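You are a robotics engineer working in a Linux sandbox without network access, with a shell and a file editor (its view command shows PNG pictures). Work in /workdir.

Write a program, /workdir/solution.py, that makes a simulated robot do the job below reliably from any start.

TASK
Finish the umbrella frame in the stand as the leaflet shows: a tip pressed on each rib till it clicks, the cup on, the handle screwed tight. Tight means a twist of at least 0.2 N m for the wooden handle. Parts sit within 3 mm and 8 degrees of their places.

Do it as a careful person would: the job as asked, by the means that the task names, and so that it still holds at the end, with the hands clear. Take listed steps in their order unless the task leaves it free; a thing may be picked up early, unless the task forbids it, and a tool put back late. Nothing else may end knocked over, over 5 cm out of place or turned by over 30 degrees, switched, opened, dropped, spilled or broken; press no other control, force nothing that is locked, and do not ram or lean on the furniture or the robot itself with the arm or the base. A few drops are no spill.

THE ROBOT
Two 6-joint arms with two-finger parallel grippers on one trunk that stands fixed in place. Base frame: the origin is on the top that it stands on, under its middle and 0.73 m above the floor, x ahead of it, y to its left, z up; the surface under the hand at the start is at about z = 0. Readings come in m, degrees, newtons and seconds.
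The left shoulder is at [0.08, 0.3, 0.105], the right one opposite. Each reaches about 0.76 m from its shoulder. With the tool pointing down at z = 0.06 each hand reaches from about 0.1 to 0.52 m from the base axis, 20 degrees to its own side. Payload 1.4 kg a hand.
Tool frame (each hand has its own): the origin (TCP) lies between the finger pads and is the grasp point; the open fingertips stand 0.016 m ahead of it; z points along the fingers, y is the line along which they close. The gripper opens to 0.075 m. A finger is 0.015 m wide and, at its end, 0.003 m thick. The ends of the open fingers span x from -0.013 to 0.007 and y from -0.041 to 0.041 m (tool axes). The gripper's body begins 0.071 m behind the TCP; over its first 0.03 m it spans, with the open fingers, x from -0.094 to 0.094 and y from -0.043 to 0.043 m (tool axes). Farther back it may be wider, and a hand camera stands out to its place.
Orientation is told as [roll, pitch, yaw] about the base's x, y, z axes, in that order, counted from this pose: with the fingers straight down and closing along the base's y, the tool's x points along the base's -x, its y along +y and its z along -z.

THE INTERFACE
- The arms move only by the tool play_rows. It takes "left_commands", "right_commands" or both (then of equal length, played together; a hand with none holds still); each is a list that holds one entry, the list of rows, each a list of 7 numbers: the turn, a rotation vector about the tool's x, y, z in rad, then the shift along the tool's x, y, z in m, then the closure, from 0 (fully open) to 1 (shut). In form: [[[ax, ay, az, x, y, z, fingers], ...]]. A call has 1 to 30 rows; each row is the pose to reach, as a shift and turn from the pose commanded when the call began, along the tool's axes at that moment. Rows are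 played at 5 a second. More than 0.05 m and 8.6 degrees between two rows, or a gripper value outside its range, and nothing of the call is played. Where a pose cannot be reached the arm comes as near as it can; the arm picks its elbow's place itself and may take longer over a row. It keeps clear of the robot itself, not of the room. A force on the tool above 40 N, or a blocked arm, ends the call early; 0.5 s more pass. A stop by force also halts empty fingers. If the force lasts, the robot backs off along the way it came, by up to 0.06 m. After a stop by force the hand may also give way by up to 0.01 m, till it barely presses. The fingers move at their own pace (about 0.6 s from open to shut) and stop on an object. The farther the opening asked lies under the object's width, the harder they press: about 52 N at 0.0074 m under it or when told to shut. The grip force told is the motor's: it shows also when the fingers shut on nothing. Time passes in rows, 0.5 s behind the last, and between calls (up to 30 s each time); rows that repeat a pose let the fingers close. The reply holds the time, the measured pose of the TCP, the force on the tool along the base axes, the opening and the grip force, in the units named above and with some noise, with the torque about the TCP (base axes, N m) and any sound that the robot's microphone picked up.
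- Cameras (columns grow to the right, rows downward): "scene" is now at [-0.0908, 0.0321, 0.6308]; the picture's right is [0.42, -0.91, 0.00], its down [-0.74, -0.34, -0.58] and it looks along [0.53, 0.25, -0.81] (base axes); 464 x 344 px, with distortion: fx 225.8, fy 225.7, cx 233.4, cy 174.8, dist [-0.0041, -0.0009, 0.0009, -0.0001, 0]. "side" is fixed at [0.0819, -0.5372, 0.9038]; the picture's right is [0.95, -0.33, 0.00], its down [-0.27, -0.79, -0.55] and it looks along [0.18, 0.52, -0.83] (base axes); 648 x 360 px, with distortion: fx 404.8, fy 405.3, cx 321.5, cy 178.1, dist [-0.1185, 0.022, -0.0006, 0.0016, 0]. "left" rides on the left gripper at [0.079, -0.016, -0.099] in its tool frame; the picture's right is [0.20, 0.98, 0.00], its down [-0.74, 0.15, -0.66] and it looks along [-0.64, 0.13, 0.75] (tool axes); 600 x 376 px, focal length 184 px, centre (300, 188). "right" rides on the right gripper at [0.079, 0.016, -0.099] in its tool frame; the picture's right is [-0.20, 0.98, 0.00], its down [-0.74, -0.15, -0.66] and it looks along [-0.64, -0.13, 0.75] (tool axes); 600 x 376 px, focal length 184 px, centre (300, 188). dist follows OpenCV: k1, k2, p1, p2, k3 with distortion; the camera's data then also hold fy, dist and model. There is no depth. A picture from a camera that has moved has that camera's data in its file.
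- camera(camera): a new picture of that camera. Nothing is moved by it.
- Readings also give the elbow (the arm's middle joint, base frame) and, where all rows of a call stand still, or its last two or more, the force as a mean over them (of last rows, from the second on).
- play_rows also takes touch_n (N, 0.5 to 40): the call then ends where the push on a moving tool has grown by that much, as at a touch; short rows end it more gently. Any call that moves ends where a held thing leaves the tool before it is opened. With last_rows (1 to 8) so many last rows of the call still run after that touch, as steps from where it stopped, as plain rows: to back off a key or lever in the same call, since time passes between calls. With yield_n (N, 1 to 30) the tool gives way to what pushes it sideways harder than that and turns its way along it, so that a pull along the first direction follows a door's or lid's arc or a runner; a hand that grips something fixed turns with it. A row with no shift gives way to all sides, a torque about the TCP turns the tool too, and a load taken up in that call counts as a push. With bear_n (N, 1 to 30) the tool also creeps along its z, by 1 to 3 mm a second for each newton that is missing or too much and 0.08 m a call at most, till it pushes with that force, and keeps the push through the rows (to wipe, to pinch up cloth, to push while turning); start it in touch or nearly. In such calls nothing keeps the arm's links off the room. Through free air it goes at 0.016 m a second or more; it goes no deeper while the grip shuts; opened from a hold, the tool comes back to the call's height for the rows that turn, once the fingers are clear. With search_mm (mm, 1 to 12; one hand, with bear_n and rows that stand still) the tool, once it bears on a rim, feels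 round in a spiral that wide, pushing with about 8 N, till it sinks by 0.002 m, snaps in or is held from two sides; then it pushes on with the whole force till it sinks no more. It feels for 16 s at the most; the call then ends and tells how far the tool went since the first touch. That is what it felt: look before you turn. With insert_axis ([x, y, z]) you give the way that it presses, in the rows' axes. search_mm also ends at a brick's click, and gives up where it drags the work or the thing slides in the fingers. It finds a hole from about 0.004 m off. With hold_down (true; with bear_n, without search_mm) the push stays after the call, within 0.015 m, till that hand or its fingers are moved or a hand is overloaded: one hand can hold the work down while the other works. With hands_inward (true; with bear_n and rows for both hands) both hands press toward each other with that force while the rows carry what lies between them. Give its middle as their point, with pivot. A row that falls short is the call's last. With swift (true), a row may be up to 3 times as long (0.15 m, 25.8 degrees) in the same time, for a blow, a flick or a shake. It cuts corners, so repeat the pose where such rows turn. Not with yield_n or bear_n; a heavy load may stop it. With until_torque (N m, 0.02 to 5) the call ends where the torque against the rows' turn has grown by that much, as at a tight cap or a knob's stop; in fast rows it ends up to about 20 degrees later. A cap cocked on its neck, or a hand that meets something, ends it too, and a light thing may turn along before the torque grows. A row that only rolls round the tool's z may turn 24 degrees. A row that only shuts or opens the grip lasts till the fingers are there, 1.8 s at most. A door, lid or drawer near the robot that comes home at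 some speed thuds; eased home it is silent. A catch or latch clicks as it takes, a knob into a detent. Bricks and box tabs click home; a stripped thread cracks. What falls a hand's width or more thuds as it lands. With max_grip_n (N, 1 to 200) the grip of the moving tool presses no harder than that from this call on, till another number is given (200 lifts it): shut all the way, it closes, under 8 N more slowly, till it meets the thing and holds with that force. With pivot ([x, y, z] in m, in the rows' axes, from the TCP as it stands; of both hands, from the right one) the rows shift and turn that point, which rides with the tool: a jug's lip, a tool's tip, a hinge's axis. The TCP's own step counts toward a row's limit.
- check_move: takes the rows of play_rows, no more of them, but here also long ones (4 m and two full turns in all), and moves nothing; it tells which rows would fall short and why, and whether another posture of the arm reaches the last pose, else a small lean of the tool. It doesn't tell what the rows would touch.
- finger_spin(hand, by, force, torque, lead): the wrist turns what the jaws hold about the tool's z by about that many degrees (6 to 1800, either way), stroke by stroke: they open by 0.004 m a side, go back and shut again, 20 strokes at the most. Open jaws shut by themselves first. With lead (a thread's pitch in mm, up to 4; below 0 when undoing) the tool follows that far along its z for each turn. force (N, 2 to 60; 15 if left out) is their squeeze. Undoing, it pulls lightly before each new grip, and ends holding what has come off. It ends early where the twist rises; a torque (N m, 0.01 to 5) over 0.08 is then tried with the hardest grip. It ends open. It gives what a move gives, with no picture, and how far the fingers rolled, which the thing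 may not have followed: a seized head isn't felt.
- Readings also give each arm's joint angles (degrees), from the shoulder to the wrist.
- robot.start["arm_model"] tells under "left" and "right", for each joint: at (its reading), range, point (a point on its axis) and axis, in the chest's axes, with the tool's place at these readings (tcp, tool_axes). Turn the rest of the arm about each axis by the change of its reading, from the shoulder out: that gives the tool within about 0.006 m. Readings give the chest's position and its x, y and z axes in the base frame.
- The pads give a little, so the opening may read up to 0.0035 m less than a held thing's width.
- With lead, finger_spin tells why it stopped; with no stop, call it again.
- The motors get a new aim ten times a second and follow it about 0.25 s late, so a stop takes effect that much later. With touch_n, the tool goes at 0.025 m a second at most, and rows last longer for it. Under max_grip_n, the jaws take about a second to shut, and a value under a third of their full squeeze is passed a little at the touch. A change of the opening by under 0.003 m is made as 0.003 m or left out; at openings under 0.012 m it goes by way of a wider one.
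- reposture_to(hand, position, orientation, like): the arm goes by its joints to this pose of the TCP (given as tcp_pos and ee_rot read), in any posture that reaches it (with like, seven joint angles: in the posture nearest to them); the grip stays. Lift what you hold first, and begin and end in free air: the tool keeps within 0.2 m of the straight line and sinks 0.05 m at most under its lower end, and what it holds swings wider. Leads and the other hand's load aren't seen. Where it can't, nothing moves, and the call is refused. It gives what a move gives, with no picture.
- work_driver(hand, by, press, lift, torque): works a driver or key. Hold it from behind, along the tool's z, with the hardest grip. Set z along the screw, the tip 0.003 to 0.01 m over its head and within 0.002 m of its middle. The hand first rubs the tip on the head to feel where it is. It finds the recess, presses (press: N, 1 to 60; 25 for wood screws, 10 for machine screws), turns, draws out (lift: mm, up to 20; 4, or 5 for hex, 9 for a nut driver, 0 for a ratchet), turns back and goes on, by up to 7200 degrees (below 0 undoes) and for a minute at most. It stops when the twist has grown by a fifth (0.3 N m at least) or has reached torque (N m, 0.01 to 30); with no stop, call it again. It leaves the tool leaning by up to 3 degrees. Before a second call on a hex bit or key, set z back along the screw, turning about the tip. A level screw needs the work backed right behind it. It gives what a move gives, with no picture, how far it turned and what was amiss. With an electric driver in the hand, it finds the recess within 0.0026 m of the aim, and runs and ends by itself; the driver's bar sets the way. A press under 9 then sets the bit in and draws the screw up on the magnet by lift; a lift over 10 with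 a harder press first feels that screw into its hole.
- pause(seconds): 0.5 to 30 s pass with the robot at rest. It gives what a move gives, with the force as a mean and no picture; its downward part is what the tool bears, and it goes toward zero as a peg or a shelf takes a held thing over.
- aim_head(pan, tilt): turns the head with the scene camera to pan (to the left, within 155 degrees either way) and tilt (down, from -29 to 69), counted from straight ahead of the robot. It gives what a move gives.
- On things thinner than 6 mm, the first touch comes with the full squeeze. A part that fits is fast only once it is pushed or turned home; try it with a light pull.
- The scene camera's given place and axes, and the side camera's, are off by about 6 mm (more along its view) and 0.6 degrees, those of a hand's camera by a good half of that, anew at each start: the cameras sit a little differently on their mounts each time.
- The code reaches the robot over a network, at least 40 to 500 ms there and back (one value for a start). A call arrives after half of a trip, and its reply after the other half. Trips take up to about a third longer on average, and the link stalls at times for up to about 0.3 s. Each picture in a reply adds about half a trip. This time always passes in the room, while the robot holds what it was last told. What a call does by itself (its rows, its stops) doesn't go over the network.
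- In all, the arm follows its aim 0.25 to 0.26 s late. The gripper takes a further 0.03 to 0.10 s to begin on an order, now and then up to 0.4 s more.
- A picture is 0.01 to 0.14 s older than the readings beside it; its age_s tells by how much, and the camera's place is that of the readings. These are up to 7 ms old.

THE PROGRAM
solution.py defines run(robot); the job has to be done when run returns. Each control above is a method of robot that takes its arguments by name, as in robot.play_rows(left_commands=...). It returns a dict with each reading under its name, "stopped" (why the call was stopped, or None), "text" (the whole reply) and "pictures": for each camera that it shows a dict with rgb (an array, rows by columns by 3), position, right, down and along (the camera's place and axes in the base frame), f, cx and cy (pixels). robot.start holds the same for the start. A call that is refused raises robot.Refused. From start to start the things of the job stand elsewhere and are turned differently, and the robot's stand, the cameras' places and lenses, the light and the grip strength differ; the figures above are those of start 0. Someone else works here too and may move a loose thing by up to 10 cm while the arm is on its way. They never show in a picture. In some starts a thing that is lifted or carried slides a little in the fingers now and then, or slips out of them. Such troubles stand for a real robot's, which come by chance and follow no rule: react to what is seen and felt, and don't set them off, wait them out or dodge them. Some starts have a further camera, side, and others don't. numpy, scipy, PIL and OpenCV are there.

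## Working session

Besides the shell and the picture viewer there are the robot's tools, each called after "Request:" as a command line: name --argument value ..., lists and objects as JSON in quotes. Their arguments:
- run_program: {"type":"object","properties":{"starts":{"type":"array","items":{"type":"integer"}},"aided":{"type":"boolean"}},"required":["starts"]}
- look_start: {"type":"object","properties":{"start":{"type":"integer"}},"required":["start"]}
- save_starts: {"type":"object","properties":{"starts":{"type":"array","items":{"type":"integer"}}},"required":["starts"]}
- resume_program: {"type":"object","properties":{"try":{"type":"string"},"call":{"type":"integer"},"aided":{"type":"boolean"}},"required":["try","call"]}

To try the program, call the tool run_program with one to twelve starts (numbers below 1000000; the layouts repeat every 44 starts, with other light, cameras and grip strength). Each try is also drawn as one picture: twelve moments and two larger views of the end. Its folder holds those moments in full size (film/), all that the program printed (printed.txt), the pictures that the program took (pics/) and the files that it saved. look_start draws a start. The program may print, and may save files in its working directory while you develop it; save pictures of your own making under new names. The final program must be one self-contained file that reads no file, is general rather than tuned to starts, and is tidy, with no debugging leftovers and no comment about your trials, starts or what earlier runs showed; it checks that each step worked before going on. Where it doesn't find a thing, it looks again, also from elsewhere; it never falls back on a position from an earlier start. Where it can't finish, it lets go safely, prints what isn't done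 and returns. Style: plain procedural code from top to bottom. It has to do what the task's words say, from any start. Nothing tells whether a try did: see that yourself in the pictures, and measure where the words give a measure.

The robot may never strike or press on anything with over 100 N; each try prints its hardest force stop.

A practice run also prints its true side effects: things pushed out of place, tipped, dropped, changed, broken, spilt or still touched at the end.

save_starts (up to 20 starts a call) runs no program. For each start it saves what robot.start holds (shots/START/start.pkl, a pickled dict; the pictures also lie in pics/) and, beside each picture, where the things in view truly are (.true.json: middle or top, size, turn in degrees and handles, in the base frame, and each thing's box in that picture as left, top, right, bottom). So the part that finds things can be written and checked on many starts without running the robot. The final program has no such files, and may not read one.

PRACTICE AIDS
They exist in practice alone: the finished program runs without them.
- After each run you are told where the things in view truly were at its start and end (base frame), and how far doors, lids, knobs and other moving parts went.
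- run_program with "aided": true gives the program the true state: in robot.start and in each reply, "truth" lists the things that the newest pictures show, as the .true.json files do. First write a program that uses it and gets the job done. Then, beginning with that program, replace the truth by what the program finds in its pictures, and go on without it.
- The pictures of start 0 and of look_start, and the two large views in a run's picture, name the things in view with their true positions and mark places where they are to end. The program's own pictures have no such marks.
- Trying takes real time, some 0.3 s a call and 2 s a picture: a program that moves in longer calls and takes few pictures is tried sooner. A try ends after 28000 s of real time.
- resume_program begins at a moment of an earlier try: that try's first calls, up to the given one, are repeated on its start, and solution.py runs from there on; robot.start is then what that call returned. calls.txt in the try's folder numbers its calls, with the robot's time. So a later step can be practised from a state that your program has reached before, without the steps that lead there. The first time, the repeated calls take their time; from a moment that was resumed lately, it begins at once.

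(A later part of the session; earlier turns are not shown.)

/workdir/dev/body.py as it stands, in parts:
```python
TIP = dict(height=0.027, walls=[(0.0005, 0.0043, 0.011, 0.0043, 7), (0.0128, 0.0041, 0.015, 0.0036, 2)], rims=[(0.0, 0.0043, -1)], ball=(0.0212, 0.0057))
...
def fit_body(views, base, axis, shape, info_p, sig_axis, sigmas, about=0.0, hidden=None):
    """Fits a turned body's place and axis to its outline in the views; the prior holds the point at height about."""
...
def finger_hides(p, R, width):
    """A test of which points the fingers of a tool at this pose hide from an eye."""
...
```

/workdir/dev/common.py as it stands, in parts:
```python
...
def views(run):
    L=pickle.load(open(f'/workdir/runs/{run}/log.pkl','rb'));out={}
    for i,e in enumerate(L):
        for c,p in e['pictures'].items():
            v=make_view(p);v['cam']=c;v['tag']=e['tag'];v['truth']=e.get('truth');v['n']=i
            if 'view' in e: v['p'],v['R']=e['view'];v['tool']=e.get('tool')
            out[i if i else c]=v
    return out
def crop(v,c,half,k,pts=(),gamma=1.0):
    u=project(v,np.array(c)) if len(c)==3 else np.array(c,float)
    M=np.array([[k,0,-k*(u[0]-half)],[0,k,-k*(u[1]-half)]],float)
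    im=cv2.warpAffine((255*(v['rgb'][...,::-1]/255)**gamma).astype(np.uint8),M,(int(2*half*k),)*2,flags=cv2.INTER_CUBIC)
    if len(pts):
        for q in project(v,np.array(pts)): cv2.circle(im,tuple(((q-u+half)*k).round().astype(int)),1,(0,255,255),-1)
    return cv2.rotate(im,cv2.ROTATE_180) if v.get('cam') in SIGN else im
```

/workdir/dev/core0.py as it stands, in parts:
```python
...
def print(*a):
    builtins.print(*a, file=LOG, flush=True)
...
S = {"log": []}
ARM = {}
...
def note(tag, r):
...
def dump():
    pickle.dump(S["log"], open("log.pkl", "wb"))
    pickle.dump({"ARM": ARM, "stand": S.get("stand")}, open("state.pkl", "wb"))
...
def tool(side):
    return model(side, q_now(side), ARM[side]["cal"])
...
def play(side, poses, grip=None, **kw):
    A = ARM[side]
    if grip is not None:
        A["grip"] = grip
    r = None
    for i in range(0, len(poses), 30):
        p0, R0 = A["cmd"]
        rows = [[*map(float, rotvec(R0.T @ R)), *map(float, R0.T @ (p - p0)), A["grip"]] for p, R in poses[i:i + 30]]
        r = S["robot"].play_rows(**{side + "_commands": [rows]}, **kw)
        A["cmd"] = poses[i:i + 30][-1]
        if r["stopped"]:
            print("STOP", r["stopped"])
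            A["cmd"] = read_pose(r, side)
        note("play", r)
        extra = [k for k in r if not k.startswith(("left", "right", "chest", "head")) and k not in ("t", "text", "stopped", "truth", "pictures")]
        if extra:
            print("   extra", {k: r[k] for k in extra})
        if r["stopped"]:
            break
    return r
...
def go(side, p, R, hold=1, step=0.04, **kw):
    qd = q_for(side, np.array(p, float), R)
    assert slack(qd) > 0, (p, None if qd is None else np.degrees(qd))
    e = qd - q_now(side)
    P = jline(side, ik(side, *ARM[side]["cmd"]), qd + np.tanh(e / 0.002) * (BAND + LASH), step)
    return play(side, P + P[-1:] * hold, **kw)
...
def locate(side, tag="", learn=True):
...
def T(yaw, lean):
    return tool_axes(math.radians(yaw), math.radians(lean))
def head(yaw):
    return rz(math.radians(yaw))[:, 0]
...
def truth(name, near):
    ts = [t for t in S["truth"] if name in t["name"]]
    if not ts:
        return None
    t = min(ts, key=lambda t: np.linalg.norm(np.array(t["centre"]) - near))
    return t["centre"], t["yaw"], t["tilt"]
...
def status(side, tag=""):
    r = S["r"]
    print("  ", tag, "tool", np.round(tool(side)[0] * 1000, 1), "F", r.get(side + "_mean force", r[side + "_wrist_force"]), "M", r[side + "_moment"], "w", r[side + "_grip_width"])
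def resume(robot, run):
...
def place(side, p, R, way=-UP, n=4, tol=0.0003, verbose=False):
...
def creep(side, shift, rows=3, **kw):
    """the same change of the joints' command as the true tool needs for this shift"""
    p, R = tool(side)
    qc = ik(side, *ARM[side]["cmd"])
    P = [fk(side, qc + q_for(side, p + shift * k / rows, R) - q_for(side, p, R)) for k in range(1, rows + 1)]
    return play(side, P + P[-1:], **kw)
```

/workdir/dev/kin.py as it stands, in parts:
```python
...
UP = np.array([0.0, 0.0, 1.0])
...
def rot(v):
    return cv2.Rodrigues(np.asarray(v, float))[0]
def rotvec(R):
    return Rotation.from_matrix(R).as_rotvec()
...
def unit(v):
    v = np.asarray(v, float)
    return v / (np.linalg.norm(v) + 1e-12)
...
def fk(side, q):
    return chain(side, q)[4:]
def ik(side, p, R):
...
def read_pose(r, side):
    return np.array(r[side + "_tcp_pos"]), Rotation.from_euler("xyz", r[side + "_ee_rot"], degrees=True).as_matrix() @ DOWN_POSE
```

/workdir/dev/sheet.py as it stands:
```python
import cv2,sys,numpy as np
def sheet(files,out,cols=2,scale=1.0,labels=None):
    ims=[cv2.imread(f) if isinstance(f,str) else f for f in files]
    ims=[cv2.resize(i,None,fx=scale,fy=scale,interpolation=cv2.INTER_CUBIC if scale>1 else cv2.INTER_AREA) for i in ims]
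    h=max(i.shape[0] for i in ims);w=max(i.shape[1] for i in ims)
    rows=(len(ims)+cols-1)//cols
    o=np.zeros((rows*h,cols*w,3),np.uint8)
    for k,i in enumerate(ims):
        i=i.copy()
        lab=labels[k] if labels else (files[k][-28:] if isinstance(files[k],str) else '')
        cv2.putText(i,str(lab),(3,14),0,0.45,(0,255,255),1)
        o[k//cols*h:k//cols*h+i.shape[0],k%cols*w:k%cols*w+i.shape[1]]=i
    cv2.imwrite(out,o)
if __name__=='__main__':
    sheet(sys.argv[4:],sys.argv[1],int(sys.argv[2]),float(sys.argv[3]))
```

```bash
cd /workdir; cat runs/007_start0/log.txt
```

```text
   place 0 mm [ 1.74 -0.99 -0.79] e [ 0.19 -0.63  0.46 -0.16  0.08  0.02] lead [ 0.67 -1.25  1.4  -1.02  0.77  0.71] dq [ 0.   -0.42  1.59 -1.17  0.    0.  ]
   place 1 mm [-0.88  0.99 -1.29] e [-0.09  0.06 -0.26 -0.14 -0.1   0.05] lead [ 0.59 -1.18  1.14 -1.16  0.67  0.76] dq [ 0.   -0.42  1.59 -1.17  0.    0.  ]
   place 2 mm [-0.04 -0.96 -0.48] e [-0.25  0.04 -0.2   0.32 -0.3  -0.21] lead [ 0.34 -1.15  0.94 -0.84  0.37  0.55] dq [ 0.   -0.42  1.59 -1.17  0.    0.  ]
   place 3 mm [0.21 0.25 0.47] e [ 0.25 -0.04  0.16 -0.13  0.35  0.  ] lead [ 0.59 -1.19  1.1  -0.97  0.72  0.56] dq [ 0.   -0.42  1.59 -1.17  0.    0.  ]
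   place 4 mm [-0.41 -0.22 -0.61] e [-0.21 -0.16  0.07 -0.15 -0.2   0.06] lead [ 0.38 -1.35  1.17 -1.12  0.51  0.62] dq [ 0.   -0.42  1.59 -1.17  0.    0.  ]
      creep [-0.46  0.08 -3.82] [ 0.35 -1.28  1.06 -1.09  0.4   0.6 ]
      creep [-0.85  0.13 -5.92] [ 0.28 -1.3   1.29 -1.31  0.38  0.56]
      creep [-1.04  0.   -9.23] [ 0.24 -1.27  1.19 -1.24  0.36  0.53]
      creep [ -1.32   0.08 -11.84] [ 0.2  -1.26  1.28 -1.34  0.35  0.51]
   place 0 mm [ 0.93  0.05 -2.58] e [ 0.12 -0.29 -0.23  0.1  -0.08 -0.13] lead [ 0.6  -0.91  0.71 -0.76  0.61  0.56] dq [ 0.   -0.42  1.59 -1.17  0.    0.  ]
   place 1 mm [-0.01 -0.71  0.36] e [-0.28 -0.18  0.25 -0.11 -0.38 -0.08] lead [ 0.32 -1.1   0.96 -0.87  0.23  0.47] dq [ 0.   -0.42  1.59 -1.17  0.    0.  ]
   place 2 mm [ 0.01 -0.1   0.39] e [ 0.05 -0.16  0.27 -0.23  0.15  0.1 ] lead [ 0.37 -1.26  1.24 -1.1   0.37  0.58] dq [ 0.   -0.42  1.59 -1.17  0.    0.  ]
   place 3 mm [ 0.09  0.59 -1.01] e [ 0.12  0.06 -0.26  0.08  0.06 -0.03] lead [ 0.49 -1.2   0.98 -1.01  0.44  0.55] dq [ 0.   -0.42  1.59 -1.17  0.    0.  ]
   place 4 mm [-0.32 -0.17  1.14] e [-0.07  0.09  0.14 -0.05  0.02  0.08] lead [ 0.42 -1.11  1.12 -1.06  0.45  0.63] dq [ 0.   -0.42  1.59 -1.17  0.    0.  ]
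      creep [-0.21  0.19 -2.25] [ 0.48 -1.13  1.08 -1.1   0.43  0.58]
      creep [-0.46  0.18 -5.17] [ 0.43 -1.01  0.96 -1.    0.4   0.54]
      creep [ 0.01 -0.61 -7.98] [ 0.4  -1.22  1.18 -1.02  0.39  0.53]
      creep [ -0.28   0.03 -11.29] [ 0.44 -1.05  0.97 -0.97  0.41  0.55]
   place 0 mm [ 1.52 -0.29 -2.42] e [ 0.07 -0.46 -0.04  0.07 -0.24 -0.09] lead [ 0.55 -1.08  0.9  -0.79  0.45  0.6 ] dq [ 0.   -0.4   1.57 -1.17  0.    0.  ]
   place 1 mm [-0.66 -0.68 -0.81] e [-0.15 -0.36  0.26 -0.32  0.06  0.08] lead [ 0.4  -1.43  1.16 -1.11  0.51  0.68] dq [ 0.   -0.4   1.57 -1.17  0.    0.  ]
   place 2 mm [0.17 1.36 1.17] e [ 0.28  0.48 -0.27  0.19  0.18  0.01] lead [ 0.68 -0.95  0.89 -0.92  0.69  0.68] dq [ 0.   -0.4   1.57 -1.17  0.    0.  ]
   place 3 mm [ 0.29 -0.68 -0.44] e [ 0.   -0.32  0.25 -0.14  0.12  0.19] lead [ 0.68 -1.27  1.14 -1.07  0.82  0.87] dq [ 0.   -0.4   1.57 -1.17  0.    0.  ]
   place 4 mm [0.38 0.02 0.06] e [-0.01 -0.26  0.32 -0.28 -0.14 -0.08] lead [ 0.67 -1.53  1.46 -1.35  0.68  0.79] dq [ 0.   -0.4   1.57 -1.17  0.    0.  ]
      creep [ 0.37 -0.18 -2.51] [ 0.64 -1.22  1.15 -0.95  0.64  0.77]
      creep [-0.47  0.42 -5.32] [ 0.57 -1.02  1.03 -1.02  0.61  0.72]
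      creep [-0.38  0.34 -8.34] [ 0.57 -0.95  0.93 -0.89  0.61  0.72]
      creep [  0.12  -0.13 -11.05] [ 0.6  -1.12  1.14 -0.94  0.62  0.74]
t: 114.2
left_tcp_pos: [0.256, 0.0491, 0.2234]
left_ee_rot: [0.4, -32.4, -50.2]
left_wrist_force: [2.1, -1.3, 1.6]
left_moment: [0.04, 0.04, -0.03]
left_grip_width: 0.0086
left_grasp_force: 52.1
left_joint angles: [52.7, -6.8, 0.0, 91.4, 63.1, 91.7, 2.1]
left_elbow: [0.0529, 0.309, 0.3671]
right_tcp_pos: [0.1839, -0.0004, 0.1927]
right_ee_rot: [-4.9, -37.7, 45.4]
right_wrist_force: [0.0, -0.5, 0.2]
right_moment: [-0.02, 0.0, 0.04]
right_grip_width: 0.075
right_grasp_force: 0.0
right_joint angles: [75.6, -7.8, 0.0, 100.8, 55.5, 112.4, 25.5]
right_elbow: [0.0559, -0.3151, 0.367]
left joints allow a turn about the tool's z of: [50.0, -120.0]
chest position: [0.0002, 0.0001, 0.105]
chest axes: [[1.0, 0.0, 0.0], [0.0, 1.0, 0.0], [0.0, 0.0, 1.0]]
head pan, tilt: [24.9, 54.3]
```

```bash
cd /workdir/dev; cat >> core0.py <<'E'
OTHER = {"left": "right", "right": "left"}
def see_tip(side, held):
    v, (p, R) = locate(side, "held", learn=False)
    w, _ = locate(OTHER[side], "observe", learn=False)
    B, A, s = fit_body([v, w], p + R @ held[0], R @ held[1], TIP, np.eye(3) / 0.003 ** 2, 0.1, (3, 2, 1.5, 1, 1), hidden=finger_hides(p, R, S["r"][side + "_grip_width"]))
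    pm, Rm = tool(side)
    held = Rm.T @ (B - pm), Rm.T @ A
    print("   tip base", np.round(B * 1000, 2), "axis", np.round(A, 3), np.round(s, 2), "in tool", np.round(held[0] * 1000, 2), np.round(held[1], 3))
    return held
def upright(R, axis):
    a = R @ axis
    v = np.cross(a, UP)
    return rot(unit(v) * math.atan2(np.linalg.norm(v), a @ UP)) @ R
def report(side, held, rib, tag=""):
    p, R = tool(side); r = S["r"]
    print("  ", tag, "base-rib", np.round((p + R @ held[0] - rib) * 1000, 2), "F", r.get(side + "_mean force", r[side + "_wrist_force"]), "w", r[side + "_grip_width"], "lead", np.round((ARM[side]["cmd"][0] - read_pose(r, side)[0]) * 1000, 1), [l for l in r["text"].split("\n") if not l.startswith(("left", "right", "chest", "head", "t:"))])
E
cat > e4.py <<'E'
def run(robot):
  try:
    resume(robot, "006_start0")
    c = S["stand"]; az = S["az"]["left"]; R = T(az, 30)
    rib = c + 0.06 * head(135) + UP * 0.185
    held = (np.array([0.012, -0.001, 0.014]), R.T @ UP)
    held = see_tip("left", held)
    R = upright(R, held[1])
    place("left", rib + UP * 0.007 - R @ held[0], R, n=5, tol=0.0005, verbose=True)
    held = see_tip("left", held)
    report("left", held, rib)
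    for k in range(12):
        creep("left", -UP * 0.0025, 2)
        report("left", held, rib, k)
        if k in (2, 4, 6, 9):
            see_tip("left", held); print(truth("rib tip", rib))
        if S["r"]["left_wrist_force"][2] > 25: break
    see_tip("left", held); print(truth("rib tip", rib))
  finally:
    dump()
E
cat kin.py vis.py body.py core0.py e4.py > ../solution.py
```

```text
(no output)
```

Request:
resume_program --try "006_start0" --call 62 --aided true

```text
start 0: the program ran to its end; ended at 102 s after 31 calls; force stops 0; side effects: tip3 is still touched; picture: runs/008_start0/film.png
truly, at the start (base frame, m): silver tip cup middle [0.191, -0.096, 0.008], turned 77.0 degrees; red rib tip middle [0.421, 0.145, 0.005], turned -114.0 degrees; red rib tip middle [0.174, 0.17, 0.005], turned -145.0 degrees; red rib tip middle [0.262, 0.25, 0.026], turned -90.0 degrees; red rib tip middle [0.312, 0.25, 0.026], turned -90.0 degrees; red rib tip middle [0.312, 0.19, 0.026], turned -90.0 degrees; red rib tip middle [0.538, 0.03, 0.005], turned -8.0 degrees; red rib tip middle [0.443, 0.071, 0.005], turned -36.0 degrees; wooden handle middle [0.405, 0.025, 0.015], turned 144.0 degrees; tipping leaflet middle [0.517, -0.251, 0.133], turned -85.0 degrees; tip board middle [0.287, 0.22, 0.01], turned -90.0 degrees; handle board middle [0.279, -0.149, 0.012], turned -94.0 degrees; frame stand middle [0.287, 0.02, 0.105], turned -90.0 degrees
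truly, at the end (base frame, m): silver tip cup middle [0.191, -0.096, 0.008], turned 77.0 degrees; red rib tip middle [0.421, 0.145, 0.005], turned -114.0 degrees; red rib tip middle [0.174, 0.17, 0.005], turned -145.0 degrees; red rib tip middle [0.261, 0.25, 0.026], turned -90.0 degrees; red rib tip middle [0.244, 0.062, 0.192], turned -140.0 degrees; red rib tip middle [0.311, 0.249, 0.026], turned -90.0 degrees; red rib tip middle [0.311, 0.189, 0.026], turned -90.0 degrees; red rib tip middle [0.538, 0.03, 0.005], turned -8.0 degrees; red rib tip middle [0.443, 0.071, 0.005], turned -36.0 degrees; wooden handle middle [0.405, 0.025, 0.015], turned 144.0 degrees; frame stand middle [0.287, 0.02, 0.105], turned -90.0 degrees; tip board middle [0.286, 0.219, 0.01], turned -90.0 degrees; handle board middle [0.279, -0.149, 0.012], turned -94.0 degrees; tipping leaflet middle [0.517, -0.251, 0.133], turned -85.0 degrees
```

```bash
cd /workdir; cat runs/008_start0/log.txt
```

```text
1 locate left held 0.41 [-0.1 -0.  -0.1] [ 0.1  0.  -0.1]
2 locate right observe 0.3 [-0.2 -0.4 -0.9] [-0.3  0.3 -0. ]
   tip base [240.37  65.71 190.97] axis [0.072 0.052 0.996] [0.42 0.47] in tool [12.71 -1.11 13.94] [-0.503  0.089 -0.86 ]
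   place 0 mm [ 0.66 -0.29 -2.95] e [ 0.1  -0.64  0.09 -0.19  0.09  0.13] lead [ 0.58 -1.26  1.03 -1.05  0.78  0.82] dq [ 0.   -0.3   1.44 -1.13  0.    0.  ]
   place 1 mm [0.02 0.05 1.69] e [ 0.1   0.2   0.14 -0.01  0.11 -0.19] lead [ 0.68 -1.06  1.17 -1.06  0.89  0.63] dq [ 0.   -0.3   1.44 -1.13  0.    0.  ]
   place 2 mm [-0.45 -0.56 -0.59] e [-0.32  0.12 -0.31  0.31 -0.35  0.  ] lead [ 0.36 -0.94  0.86 -0.76  0.54  0.64] dq [ 0.   -0.3   1.44 -1.13  0.    0.  ]
   place 3 mm [ 0.2   0.1  -0.73] e [ 0.09 -0.17  0.05 -0.1   0.17  0.32] lead [ 0.45 -1.11  0.91 -0.85  0.72  0.96] dq [ 0.   -0.3   1.44 -1.13  0.    0.  ]
   place 4 mm [-0.55 -0.72  0.65] e [-0.14 -0.19  0.35 -0.26 -0.06 -0.35] lead [ 0.31 -1.3   1.26 -1.12  0.66  0.61] dq [ 0.   -0.3   1.44 -1.13  0.    0.  ]
8 locate left held 0.41 [-0.2  0.4 -0.6] [ 0.   0.1 -0.1]
9 locate right observe 0.31 [-0.7 -0.2 -1.1] [-0.2  0.2  0. ]
   tip base [243.68  62.09 192.08] axis [ 0.01  -0.002  1.   ] [0.34 0.47] in tool [13.42 -1.14 14.18] [-0.509  0.094 -0.856]
    base-rib [-0.89 -0.34  7.08] F [1.8, -1.7, 2.3] w 0.0086 lead [-0.4  1.4  1.2] []
   0 base-rib [-1.03  0.04  4.08] F [1.6, -2.2, 2.4] w 0.0086 lead [-0.2  1.   1.7] []
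   1 base-rib [-1.13  0.26  2.08] F [1.5, -2.6, 1.8] w 0.0086 lead [-0.1  0.8  1.2] []
   2 base-rib [-0.76  0.02 -0.25] F [1.4, -2.1, 3.1] w 0.0086 lead [-0.5  1.   1. ] []
13 locate left held 0.39 [-0.4  0.  -0.7] [ 0.1  0.1 -0.2]
14 locate right observe 0.3 [-1.  -0.1 -1.1] [-0.2  0.2  0. ]
   tip base [244.21  62.31 184.87] axis [-0.025 -0.014  1.   ] [0.35 0.53] in tool [13.06 -0.9  14.28] [-0.501  0.058 -0.864]
([0.244, 0.062, 0.197], -141.0, 3)
   3 base-rib [-0.59 -0.06 -1.02] F [1.4, -1.9, 4.1] w 0.0086 lead [-0.6  1.  -0.8] []
   4 base-rib [-0.87 -0.49 -1.72] F [2.0, -1.1, 3.8] w 0.0086 lead [-0.4  1.2 -2.7] []
17 locate left held 0.39 [-0.   0.4 -0.5] [ 0.1  0.1 -0.1]
18 locate right observe 0.3 [-0.8 -0.3 -1.1] [-0.2  0.3  0.1]
   tip base [244.47  62.24 183.44] axis [-0.01  -0.019  1.   ] [0.35 0.46] in tool [13.17 -0.34 14.23] [-0.522  0.067 -0.85 ]
([0.244, 0.062, 0.196], -140.0, 3)
   5 base-rib [-0.71 -0.51 -2.28] F [0.3, -1.1, 4.5] w 0.0086 lead [-0.4  1.2 -4.8] []
   6 base-rib [-0.76 -0.43 -2.8 ] F [0.4, -1.8, 6.2] w 0.0086 lead [-0.3  1.  -6.8] []
21 locate left held 0.39 [-0.1  0.3 -0.4] [ 0.1  0.  -0.1]
22 locate right observe 0.3 [-0.5 -0.7 -1.3] [-0.2  0.3  0. ]
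   tip base [244.23  62.21 182.85] axis [-0.002 -0.01   1.   ] [0.31 0.57] in tool [13.02 -0.63 13.72] [-0.531  0.077 -0.844]
([0.244, 0.062, 0.195], -140.0, 3)
   7 base-rib [-0.9  -0.54 -3.19] F [-0.2, 0.1, 5.5] w 0.0086 lead [-0.2  1.  -8.8] []
   8 base-rib [-1.15 -0.39 -4.72] F [0.1, 0.7, 6.9] w 0.0086 lead [-0.   0.9 -9.6] []
   9 base-rib [-1.14 -0.49 -4.91] F [-0.1, -1.0, 7.1] w 0.0086 lead [ -0.1   0.9 -11.9] []
26 locate left held 0.4 [ 0.4  0.2 -0.8] [0.1 0.  0. ]
27 locate right observe 0.3 [-0.6 -0.6 -1.2] [-0.2  0.3  0. ]
   tip base [244.69  62.01 180.04] axis [-0.062  0.021  0.998] [0.37 0.45] in tool [12.88 -0.13 14.7 ] [-0.492  0.05  -0.869]
([0.244, 0.062, 0.193], -140.0, 4)
   10 base-rib [-1.14 -0.58 -5.17] F [-1.4, 0.7, 8.4] w 0.0086 lead [ -0.1   0.9 -14.2] []
   11 base-rib [-0.18 -0.21 -5.69] F [-0.3, 0.0, 8.6] w 0.0086 lead [ -0.7   0.7 -16.3] []
30 locate left held 0.4 [-0.3 -0.3 -0.5] [ 0.1 -0.  -0.2]
31 locate right observe 0.29 [-0.7 -0.6 -1.2] [-0.2  0.2  0. ]
   tip base [244.81  61.97 179.78] axis [-0.072  0.034  0.997] [0.34 0.5 ] in tool [12.79 -0.94 14.06] [-0.492  0.049 -0.869]
([0.244, 0.062, 0.192], -140.0, 4)
```

```bash
cd /workdir/dev; tail -3 ../runs/008_start0/calls.txt; cat > t8.py <<'E'
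exec(open('/workdir/dev/common.py').read())
def jac(side,q):
    p,R=fk(side,q);J=np.zeros((6,6))
    for i in range(6):
        d=np.zeros(6);d[i]=1e-6;p2,R2=fk(side,q+d);J[:3,i]=(p2-p)/1e-6;J[3:,i]=rotvec(R2@R.T)/1e-6
    return J
X=[];Y=[]
for run in sys.argv[1:]:
    L=pickle.load(open(f'/workdir/runs/{run}/log.pkl','rb'))
    for e in L:
        if e['tag']!='play':continue
        for side in ('left','right'):
            q=ik(side,*read_pose(e,side));qc=ik(side,*e['cmd'][side])
            W=np.r_[e.get(side+'_mean force',e[side+'_wrist_force']),e[side+'_moment']]
            X.append(qc-q);Y.append(-jac(side,q).T@W)
X=np.array(X);Y=np.array(Y)
for i in range(6):
    A=np.c_[X[:,i],np.ones(len(X))];k=np.linalg.lstsq(A,Y[:,i],rcond=None)[0];print(i,k,np.std(A@k-Y[:,i]),np.degrees(X[:,i].std()))
E
python t8.py 008_start0 007_start0 006_start0
```

```text
91 101.5 s play_rows
92 101.7 s camera
93 102.0 s camera
0 [20.191  0.023] 0.16696322543665215 0.31323807810136284
1 [-4.643  0.169] 0.4827412226627569 0.7543416335497873
2 [52.901  0.045] 0.32743559659027616 0.8515372324499763
3 [-16.513  -0.051] 0.41891688733418175 0.8503592250153784
4 [-2.914  0.013] 0.11169873992302218 0.6547149360324568
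5 [4.372 0.   ] 0.03718941935795309 0.5740894312623332
```

```bash
cd /workdir/dev; cat >> t8.py <<'E'
np.set_printoptions(precision=2)
print(np.linalg.lstsq(np.c_[X,np.ones(len(X))],Y,rcond=None)[0].T)
for x,y in list(zip(X,Y))[:40:2]: print(np.degrees(x),y)
E
python t8.py 008_start0 007_start0 006_start0; cd ..; python - <<'E'
import pickle
L=pickle.load(open('/workdir/runs/008_start0/log.pkl','rb'))
print(L[-3]['text'])
E
```

```text
0 [20.191  0.023] 0.16696322543665215 0.31323807810136284
1 [-4.643  0.169] 0.4827412226627569 0.7543416335497873
2 [52.901  0.045] 0.32743559659027616 0.8515372324499763
3 [-16.513  -0.051] 0.41891688733418175 0.8503592250153784
4 [-2.914  0.013] 0.11169873992302218 0.6547149360324568
5 [4.372 0.   ] 0.03718941935795309 0.5740894312623332
[[ 19.01  -1.7   -4.24  -3.39  -1.49   1.76   0.01]
 [ 11.18  15.02  39.82  10.96 -11.57   9.48   0.12]
 [ 16.47  -4.34  58.42  13.63 -10.63  13.53   0.12]
 [  4.9  -19.47  21.85   7.36   0.76   6.4    0.02]
 [-11.59  -0.19   0.56   2.16   2.7   -1.72  -0.01]
 [  1.73   0.43  -0.32  -1.02   0.21   3.04   0.  ]]
[ 0.4  -1.2   0.97 -0.99  0.73  0.77] [ 0.31  0.3   1.08  0.77 -0.21  0.08]
[ 0.48 -1.    1.11 -1.    0.84  0.58] [-0.09  0.37  1.23  0.82  0.01  0.03]
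[ 0.21 -0.88  0.8  -0.7   0.49  0.59] [ 0.08  0.63  1.36  0.79 -0.1   0.05]
[ 0.28 -1.05  0.85 -0.79  0.67  0.91] [ 0.25  0.29  1.05  0.74 -0.14  0.05]
[ 0.18 -1.24  1.2  -1.06  0.61  0.56] [ 0.08  0.38  1.1   0.73 -0.06  0.05]
[ 0.24 -1.11  0.98 -0.95  0.74  0.61] [-0.06  0.33  1.13  0.75 -0.01  0.06]
[ 0.25 -1.09  1.08 -1.07  0.75  0.62] [-0.18  0.17  1.02  0.8   0.07  0.04]
[ 0.21 -1.11  1.1  -0.99  0.57  0.5 ] [-0.09  0.64  1.42  0.84 -0.04  0.06]
[ 0.21 -0.94  1.27 -1.03  0.55  0.52] [-0.06  0.91  1.69  0.86 -0.03  0.05]
[ 0.13 -0.69  1.36 -0.98  0.48  0.47] [ 0.24  0.85  1.53  0.74 -0.19  0.11]
[ 0.18 -0.52  1.57 -1.05  0.59  0.52] [-0.17  1.16  1.64  0.62  0.04  0.02]
[ 0.17 -0.21  1.63 -1.02  0.56  0.53] [-0.28  1.54  2.28  0.88  0.07  0.01]
[ 0.14 -0.03  1.84 -1.11  0.52  0.51] [-0.05  1.44  1.65  0.3  -0.03  0.03]
[ 0.11  0.17  1.78 -1.06  0.49  0.5 ] [ 0.17  1.91  2.12  0.4  -0.17  0.03]
[ 0.1   0.33  2.08 -1.21  0.47  0.5 ] [-0.26  1.86  2.43  0.74  0.04  0.03]
[ 0.07  0.58  2.25 -1.25  0.37  0.41] [-0.27  2.39  2.49  0.35  0.04  0.04]
[ 0.21  1.02  2.16 -0.98  0.45  0.48] [-0.13  2.37  2.8   0.68 -0.05  0.06]
[ 0.48 -1.19  1.34 -0.96  0.72  0.66] [ 0.13  0.33  0.9   0.6  -0.05  0.04]
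[ 0.4  -1.12  1.08 -1.1   0.62  0.71] [ 0.31  0.4   1.14  0.74 -0.18  0.08]
[ 0.2  -1.09  0.88 -0.78  0.32  0.5 ] [ 0.14  0.45  1.15  0.73 -0.07  0.06]
t: 101.5
left_tcp_pos: [0.2474, 0.0499, 0.2031]
left_ee_rot: [5.8, -35.7, -52.6]
left_wrist_force: [-0.3, 0.0, 8.6]
left_moment: [0.11, 0.12, -0.05]
left_grip_width: 0.0086
left_grasp_force: 51.9
left_joint angles: [57.1, -12.1, 0.0, 102.0, 54.8, 98.5, 3.7]
left_elbow: [0.041, 0.3299, 0.3628]
right_tcp_pos: [0.1838, -0.0004, 0.1935]
right_ee_rot: [-4.8, -37.7, 45.4]
right_wrist_force: [0.0, -0.9, 1.1]
right_moment: [-0.05, 0.03, 0.02]
right_grip_width: 0.075
right_grasp_force: 0.0
right_joint angles: [75.6, -7.9, 0.0, 100.7, 55.6, 112.3, 25.5]
right_elbow: [0.056, -0.316, 0.367]
left joints allow a turn about the tool's z of: [10.0, -120.0]
chest position: [0.0002, 0.0001, 0.105]
chest axes: [[1.0, 0.0, 0.0001], [0.0, 1.0, 0.0], [-0.0001, 0.0, 1.0]]
head pan, tilt: [24.9, 54.3]
```

```bash
cd /workdir/dev; cat > e4.py <<'E'
def run(robot):
  try:
    resume(robot, "008_start0")
    c = S["stand"]; az = S["az"]["left"]; R = T(az, 30)
    rib = c + 0.06 * head(135) + UP * 0.185
    held = (np.array([0.01279, -0.00094, 0.01406]), np.array([-0.492, 0.049, -0.869]))
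    report("left", held, rib)
    for k in range(14):
        r = creep("left", -UP * 0.004, 2)
        report("left", held, rib, k)
        if k in (2, 5, 8, 11):
            see_tip("left", held); print(truth("rib tip", rib))
        if S["r"]["left_wrist_force"][2] > 30 or r["stopped"]: break
    see_tip("left", held); print(truth("rib tip", rib))
  finally:
    dump()
E
cat kin.py vis.py body.py core0.py e4.py > ../solution.py
```

```text
(no output)
```

Request:
resume_program --try "008_start0" --call 93 --aided true

```text
start 0: the program ran to its end; ended at 121 s after 24 calls; force stops 0; side effects: tip3 is still touched; picture: runs/009_start0/film.png
truly, at the start (base frame, m): silver tip cup middle [0.191, -0.096, 0.008], turned 77.0 degrees; red rib tip middle [0.421, 0.145, 0.005], turned -114.0 degrees; red rib tip middle [0.174, 0.17, 0.005], turned -145.0 degrees; red rib tip middle [0.262, 0.25, 0.026], turned -90.0 degrees; red rib tip middle [0.312, 0.25, 0.026], turned -90.0 degrees; red rib tip middle [0.312, 0.19, 0.026], turned -90.0 degrees; red rib tip middle [0.538, 0.03, 0.005], turned -8.0 degrees; red rib tip middle [0.443, 0.071, 0.005], turned -36.0 degrees; wooden handle middle [0.405, 0.025, 0.015], turned 144.0 degrees; tipping leaflet middle [0.517, -0.251, 0.133], turned -85.0 degrees; tip board middle [0.287, 0.22, 0.01], turned -90.0 degrees; handle board middle [0.279, -0.149, 0.012], turned -94.0 degrees; frame stand middle [0.287, 0.02, 0.105], turned -90.0 degrees
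truly, at the end (base frame, m): silver tip cup middle [0.191, -0.096, 0.008], turned 77.0 degrees; red rib tip middle [0.421, 0.145, 0.005], turned -114.0 degrees; red rib tip middle [0.174, 0.17, 0.005], turned -145.0 degrees; red rib tip middle [0.261, 0.25, 0.026], turned -90.0 degrees; red rib tip middle [0.245, 0.061, 0.191], turned -139.0 degrees; red rib tip middle [0.311, 0.249, 0.026], turned -90.0 degrees; red rib tip middle [0.311, 0.189, 0.026], turned -90.0 degrees; red rib tip middle [0.538, 0.03, 0.005], turned -8.0 degrees; red rib tip middle [0.443, 0.071, 0.005], turned -36.0 degrees; wooden handle middle [0.405, 0.025, 0.015], turned 144.0 degrees; frame stand middle [0.287, 0.02, 0.105], turned -90.0 degrees; tip board middle [0.286, 0.219, 0.01], turned -90.0 degrees; handle board middle [0.279, -0.149, 0.012], turned -94.0 degrees; tipping leaflet middle [0.517, -0.251, 0.133], turned -85.0 degrees
```

```bash
cd /workdir; cat runs/009_start0/log.txt
```

```text
    base-rib [ 0.36 -0.44 -5.33] F [-1.7, 1.4, 8.3] w 0.0086 lead [ -0.8   0.7 -16.2] ['taken']
   0 base-rib [-0.07 -1.07 -5.83] F [-1.2, 0.5, 10.6] w 0.0086 lead [ -0.6   1.1 -19.9] []
   1 base-rib [ 1.53 -2.67 -6.81] F [-1.8, 0.8, 11.5] w 0.0086 lead [ -2.    2.7 -23.1] []
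   2 base-rib [ 1.48 -3.3  -7.06] F [-2.6, 2.4, 13.4] w 0.0086 lead [ -2.1   3.1 -27. ] []
4 locate left held 0.4 [ 0.5  0.4 -0.2] [ 0.1 -0.1 -0.1]
5 locate right observe 0.3 [-0.7 -0.4 -0.9] [-0.2  0.2  0. ]
   tip base [244.8   61.83 178.42] axis [-0.029 -0.009  0.999] [0.32 0.37] in tool [14.87 -0.13 12.03] [-0.576  0.053 -0.815]
([0.245, 0.061, 0.191], -140.0, 5)
   3 base-rib [ 2.15 -3.53 -7.3 ] F [-2.4, 2.9, 13.6] w 0.0086 lead [ -2.7   3.5 -30.9] []
   4 base-rib [ 2.82 -3.35 -7.44] F [-4.1, 3.6, 16.2] w 0.0086 lead [ -3.2   3.5 -35. ] []
   5 base-rib [ 3.13 -4.13 -9.11] F [-3.3, 5.1, 15.3] w 0.0086 lead [ -3.7   4.4 -37.4] []
9 locate left held 0.42 [-0.3  0.5  1.7] [-0.2 -0.4 -0.2]
10 locate right observe 0.31 [-0.7 -0.5 -0.9] [-0.2  0.3  0.1]
   tip base [245.96  60.71 178.03] axis [-0.108  0.054  0.992] [0.38 0.27] in tool [13.83 -0.55 10.57] [-0.521  0.031 -0.853]
([0.245, 0.061, 0.191], -139.0, 6)
   6 base-rib [ 3.24 -4.2  -9.12] F [-3.5, 4.7, 16.6] w 0.0086 lead [ -4.    4.9 -41.4] []
   7 base-rib [ 3.41 -4.2  -9.24] F [-4.3, 4.2, 15.6] w 0.0086 lead [ -4.4   5.3 -45.3] []
   8 base-rib [ 2.69 -4.84 -9.34] F [-4.3, 4.7, 16.0] w 0.0086 lead [ -4.3   6.2 -49.3] []
14 locate left held 0.42 [0.4 1.  1.8] [-0.3 -0.5 -0. ]
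15 locate right observe 0.32 [-0.6 -0.5 -0.9] [-0.2  0.2  0. ]
   tip base [245.79  60.81 178.09] axis [-0.093  0.056  0.994] [0.34 0.28] in tool [14.04  0.2  10.12] [-0.53   0.043 -0.847]
([0.245, 0.061, 0.191], -139.0, 6)
   9 base-rib [ 2.71 -4.95 -9.35] F [-2.9, 4.2, 15.8] w 0.0086 lead [ -4.7   6.7 -53.3] []
   10 base-rib [ 2.88 -4.9  -9.45] F [-3.1, 4.5, 15.0] w 0.0086 lead [ -5.2   7.2 -57.2] []
   11 base-rib [ 2.88 -4.9  -9.45] F [-4.2, 4.5, 16.0] w 0.0086 lead [ -5.6   7.8 -61.3] []
19 locate left held 0.41 [0.4 1.  1.9] [-0.2 -0.4 -0. ]
20 locate right observe 0.32 [-1.  -0.5 -1.1] [-0.2  0.2  0.1]
   tip base [245.93  61.   178.03] axis [-0.091  0.039  0.995] [0.33 0.27] in tool [14.19  0.33  9.94] [-0.544  0.036 -0.838]
([0.245, 0.061, 0.191], -139.0, 7)
   12 base-rib [ 2.88 -4.9  -9.55] F [-4.3, 4.1, 15.0] w 0.0086 lead [ -6.    8.5 -65.2] []
   13 base-rib [ 3.04 -4.85 -9.55] F [-4.6, 4.2, 16.0] w 0.0086 lead [ -6.5   9.2 -69.3] []
23 locate left held 0.41 [0.3 0.9 2. ] [-0.2 -0.4 -0. ]
24 locate right observe 0.29 [-0.9 -0.4 -1. ] [-0.2  0.2  0.1]
   tip base [246.05  60.95 178.14] axis [-0.102  0.051  0.993] [0.34 0.26] in tool [14.01  0.25  9.8 ] [-0.53   0.035 -0.847]
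([0.245, 0.061, 0.191], -139.0, 7)
```

```bash
cd /workdir/dev; python t8.py 009_start0 | tail -7;  python - <<'E'
exec(open('/workdir/dev/common.py').read())
L=pickle.load(open('/workdir/runs/009_start0/log.pkl','rb'))
for e in L:
    if e['tag']=='play': print(e['t'],e['left_joint angles'],np.degrees(ik('left',*e['cmd']['left'])).round(1),e['left_wrist_force'],e['left_moment'],e['stopped'])
print(L[-3]['text'])
V=views('009_start0');W=views('008_start0')
c=np.array([0.245,0.062,0.190])
sheet([crop(v,c,35,6,gamma=0.7) for v in (W[13],W[30],V[4],V[23],W[14],W[31],V[5],V[24])],'a.png',4,0.8)
E
```

```text
[ 0.13  2.76  5.65 -2.03  0.05  0.38] [-0.32  4.98  4.56  0.41 -0.07  0.05]
[ 0.03  2.58  6.68 -2.88  0.05  0.38] [-0.22  5.1   4.61  0.33 -0.13  0.06]
[-0.03  2.47  7.63 -3.64 -0.09  0.34] [ 0.03  4.99  4.79  0.62 -0.27  0.1 ]
[-0.01  2.3   8.66 -4.49 -0.08  0.36] [ 0.05  4.77  4.42  0.43 -0.25  0.08]
[-0.01  2.13  9.7  -5.37 -0.08  0.36] [-0.23  5.13  4.7   0.44 -0.17  0.08]
[-0.01  1.97 10.72 -6.23 -0.08  0.36] [-0.35  4.83  4.41  0.4  -0.05  0.05]
[ 0.01  1.79 11.77 -7.1  -0.07  0.37] [-0.4   5.12  4.7   0.44 -0.05  0.05]
103.4 [57.2, -12.5, 0.0, 102.6, 54.1, 98.5, 3.7] [ 57.3 -11.2 105.2  53.   98.9   4.2] [-1.2, 0.5, 10.6] [0.12, 0.15, -0.04] None
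104.6 [57.2, -13.0, 0.0, 103.7, 52.7, 98.6, 3.7] [ 57.3 -11.4 106.3  52.1  98.9   4.2] [-1.8, 0.8, 11.5] [0.15, 0.14, -0.02] None
105.9 [57.3, -13.6, 0.0, 104.4, 51.8, 98.7, 3.8] [ 57.3 -11.6 107.4  51.2  98.9   4.2] [-2.6, 2.4, 13.4] [0.12, 0.16, 0.01] None
107.8 [57.2, -14.2, 0.0, 105.3, 50.8, 98.7, 3.8] [ 57.3 -11.8 108.4  50.3  98.9   4.2] [-2.4, 2.9, 13.6] [0.15, 0.18, -0.03] None
109.1 [57.2, -14.9, 0.0, 106.1, 49.9, 98.8, 3.8] [ 57.3 -12.  109.5  49.4  98.9   4.2] [-4.1, 3.6, 16.2] [0.15, 0.18, -0.01] None
110.3 [57.2, -15.2, 0.0, 106.9, 48.9, 98.8, 3.8] [ 57.3 -12.1 110.5  48.5  98.9   4.2] [-3.3, 5.1, 15.3] [0.15, 0.19, -0.02] None
112.1 [57.2, -15.2, 0.0, 107.0, 48.9, 98.8, 3.8] [ 57.3 -12.3 111.6  47.7  98.9   4.2] [-3.5, 4.7, 16.6] [0.12, 0.12, -0.03] None
113.1 [57.2, -15.2, 0.0, 107.0, 48.8, 98.8, 3.8] [ 57.3 -12.5 112.6  46.8  98.9   4.2] [-4.3, 4.2, 15.6] [0.12, 0.15, -0.03] None
114.2 [57.3, -15.3, 0.0, 107.1, 48.7, 98.9, 3.8] [ 57.3 -12.6 113.7  45.9  98.9   4.2] [-4.3, 4.7, 16.0] [0.15, 0.17, -0.02] None
115.9 [57.3, -15.3, 0.0, 107.1, 48.7, 98.9, 3.8] [ 57.3 -12.8 114.7  45.   98.9   4.2] [-2.9, 4.2, 15.8] [0.11, 0.12, -0.03] None
117.0 [57.3, -15.3, 0.0, 107.1, 48.6, 98.9, 3.8] [ 57.3 -13.  115.8  44.1  98.9   4.2] [-3.1, 4.5, 15.0] [0.11, 0.16, -0.02] None
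118.1 [57.3, -15.3, 0.0, 107.1, 48.6, 98.9, 3.8] [ 57.3 -13.1 116.8  43.3  98.9   4.2] [-4.2, 4.5, 16.0] [0.13, 0.1, -0.02] None
119.8 [57.3, -15.3, 0.0, 107.2, 48.6, 99.0, 3.8] [ 57.3 -13.3 117.9  42.4  98.9   4.2] [-4.3, 4.1, 15.0] [0.09, 0.12, -0.04] None
120.8 [57.3, -15.3, 0.0, 107.2, 48.6, 99.0, 3.8] [ 57.3 -13.5 118.9  41.5  98.9   4.2] [-4.6, 4.2, 16.0] [0.12, 0.13, -0.03] None
t: 120.8
left_tcp_pos: [0.2496, 0.0471, 0.1996]
left_ee_rot: [5.8, -40.0, -52.4]
left_wrist_force: [-4.6, 4.2, 16.0]
left_moment: [0.12, 0.13, -0.03]
left_grip_width: 0.0086
left_grasp_force: 51.4
left_joint angles: [57.3, -15.3, 0.0, 107.2, 48.6, 99.0, 3.8]
left_elbow: [0.0329, 0.342, 0.3599]
left hand out of reach, approached as far as the arm can: row 2 (row 2: the arm would meet the other arm; short by 0.004 m and 0.0 degrees)
right_tcp_pos: [0.1841, -0.0003, 0.1927]
right_ee_rot: [-4.9, -37.7, 45.4]
right_wrist_force: [0.9, -0.8, 0.9]
right_moment: [-0.05, 0.02, 0.07]
right_grip_width: 0.075
right_grasp_force: 0.1
right_joint angles: [75.6, -7.8, 0.0, 100.8, 55.5, 112.4, 25.5]
right_elbow: [0.056, -0.315, 0.3669]
left joints allow a turn about the tool's z of: [0.0, -120.0]
chest position: [0.0002, 0.0001, 0.105]
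chest axes: [[1.0, 0.0, 0.0001], [0.0, 1.0, 0.0], [-0.0001, 0.0, 1.0]]
head pan, tilt: [24.9, 54.3]
```

View /workdir/dev/a.png

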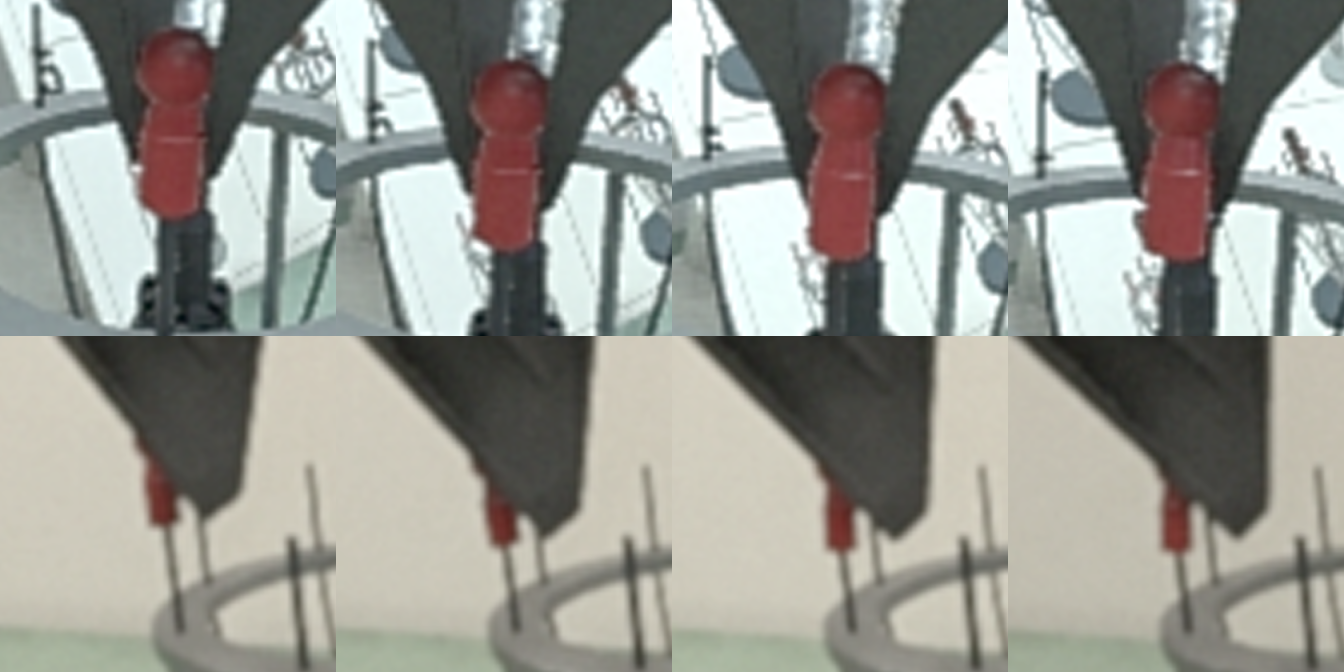

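```bash
cd /workdir/dev; python - <<'E'
s=open('core0.py').read()
s=s.replace('''        note("play", r)
''','''        note("play", r)
        for l in r["text"].split("\\n"):
            if "reach" in l or "sound" in l or "click" in l or "heard" in l:
                print("   !!", l)
''')
open('core0.py','w').write(s)
E
cat > e5.py <<'E'
def run(robot):
  try:
    resume(robot, "008_start0")
    go("right", [0.2, -0.3, 0.28], T(0, 35), grip=1.0)
    for p, R in (([0.33, -0.42, 0.03], T(-24, 55)), ([0.3, -0.42, 0.03], T(-80, 55)), ([0.3, -0.42, 0.03], T(-24, 0))):
        p = np.array(p)
        go("right", p + UP * 0.1, R)
        go("right", p, R, step=0.02)
        for k in list(range(1, 11)) + list(range(9, -1, -1)):
            r = play("right", [(p - UP * (0.01 + 0.007 * k), R)] * 3)
            status("right", k)
            if r["stopped"]: break
        go("right", p + UP * 0.1, R)
  finally:
    dump()
E
cat kin.py vis.py body.py core0.py e5.py > ../solution.py
```

```text
(no output)
```

Request:
resume_program --try "008_start0" --call 93 --aided true

```text
start 0: the program ran to its end; ended at 187 s after 70 calls; force stops 0; side effects: tip3 is still touched; picture: runs/010_start0/film.png
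truly, at the start (base frame, m): silver tip cup middle [0.191, -0.096, 0.008], turned 77.0 degrees; red rib tip middle [0.421, 0.145, 0.005], turned -114.0 degrees; red rib tip middle [0.174, 0.17, 0.005], turned -145.0 degrees; red rib tip middle [0.262, 0.25, 0.026], turned -90.0 degrees; red rib tip middle [0.312, 0.25, 0.026], turned -90.0 degrees; red rib tip middle [0.312, 0.19, 0.026], turned -90.0 degrees; red rib tip middle [0.538, 0.03, 0.005], turned -8.0 degrees; red rib tip middle [0.443, 0.071, 0.005], turned -36.0 degrees; wooden handle middle [0.405, 0.025, 0.015], turned 144.0 degrees; tipping leaflet middle [0.517, -0.251, 0.133], turned -85.0 degrees; tip board middle [0.287, 0.22, 0.01], turned -90.0 degrees; handle board middle [0.279, -0.149, 0.012], turned -94.0 degrees; frame stand middle [0.287, 0.02, 0.105], turned -90.0 degrees
truly, at the end (base frame, m): silver tip cup middle [0.191, -0.096, 0.008], turned 77.0 degrees; red rib tip middle [0.421, 0.145, 0.005], turned -114.0 degrees; red rib tip middle [0.174, 0.17, 0.005], turned -145.0 degrees; red rib tip middle [0.261, 0.25, 0.026], turned -90.0 degrees; red rib tip middle [0.246, 0.061, 0.192], turned -139.0 degrees; red rib tip middle [0.311, 0.249, 0.026], turned -90.0 degrees; red rib tip middle [0.311, 0.189, 0.026], turned -90.0 degrees; red rib tip middle [0.538, 0.03, 0.005], turned -8.0 degrees; red rib tip middle [0.443, 0.071, 0.005], turned -36.0 degrees; wooden handle middle [0.405, 0.025, 0.015], turned 144.0 degrees; frame stand middle [0.287, 0.02, 0.105], turned -90.0 degrees; tip board middle [0.286, 0.219, 0.01], turned -90.0 degrees; handle board middle [0.279, -0.149, 0.012], turned -94.0 degrees; tipping leaflet middle [0.517, -0.251, 0.133], turned -85.0 degrees
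```

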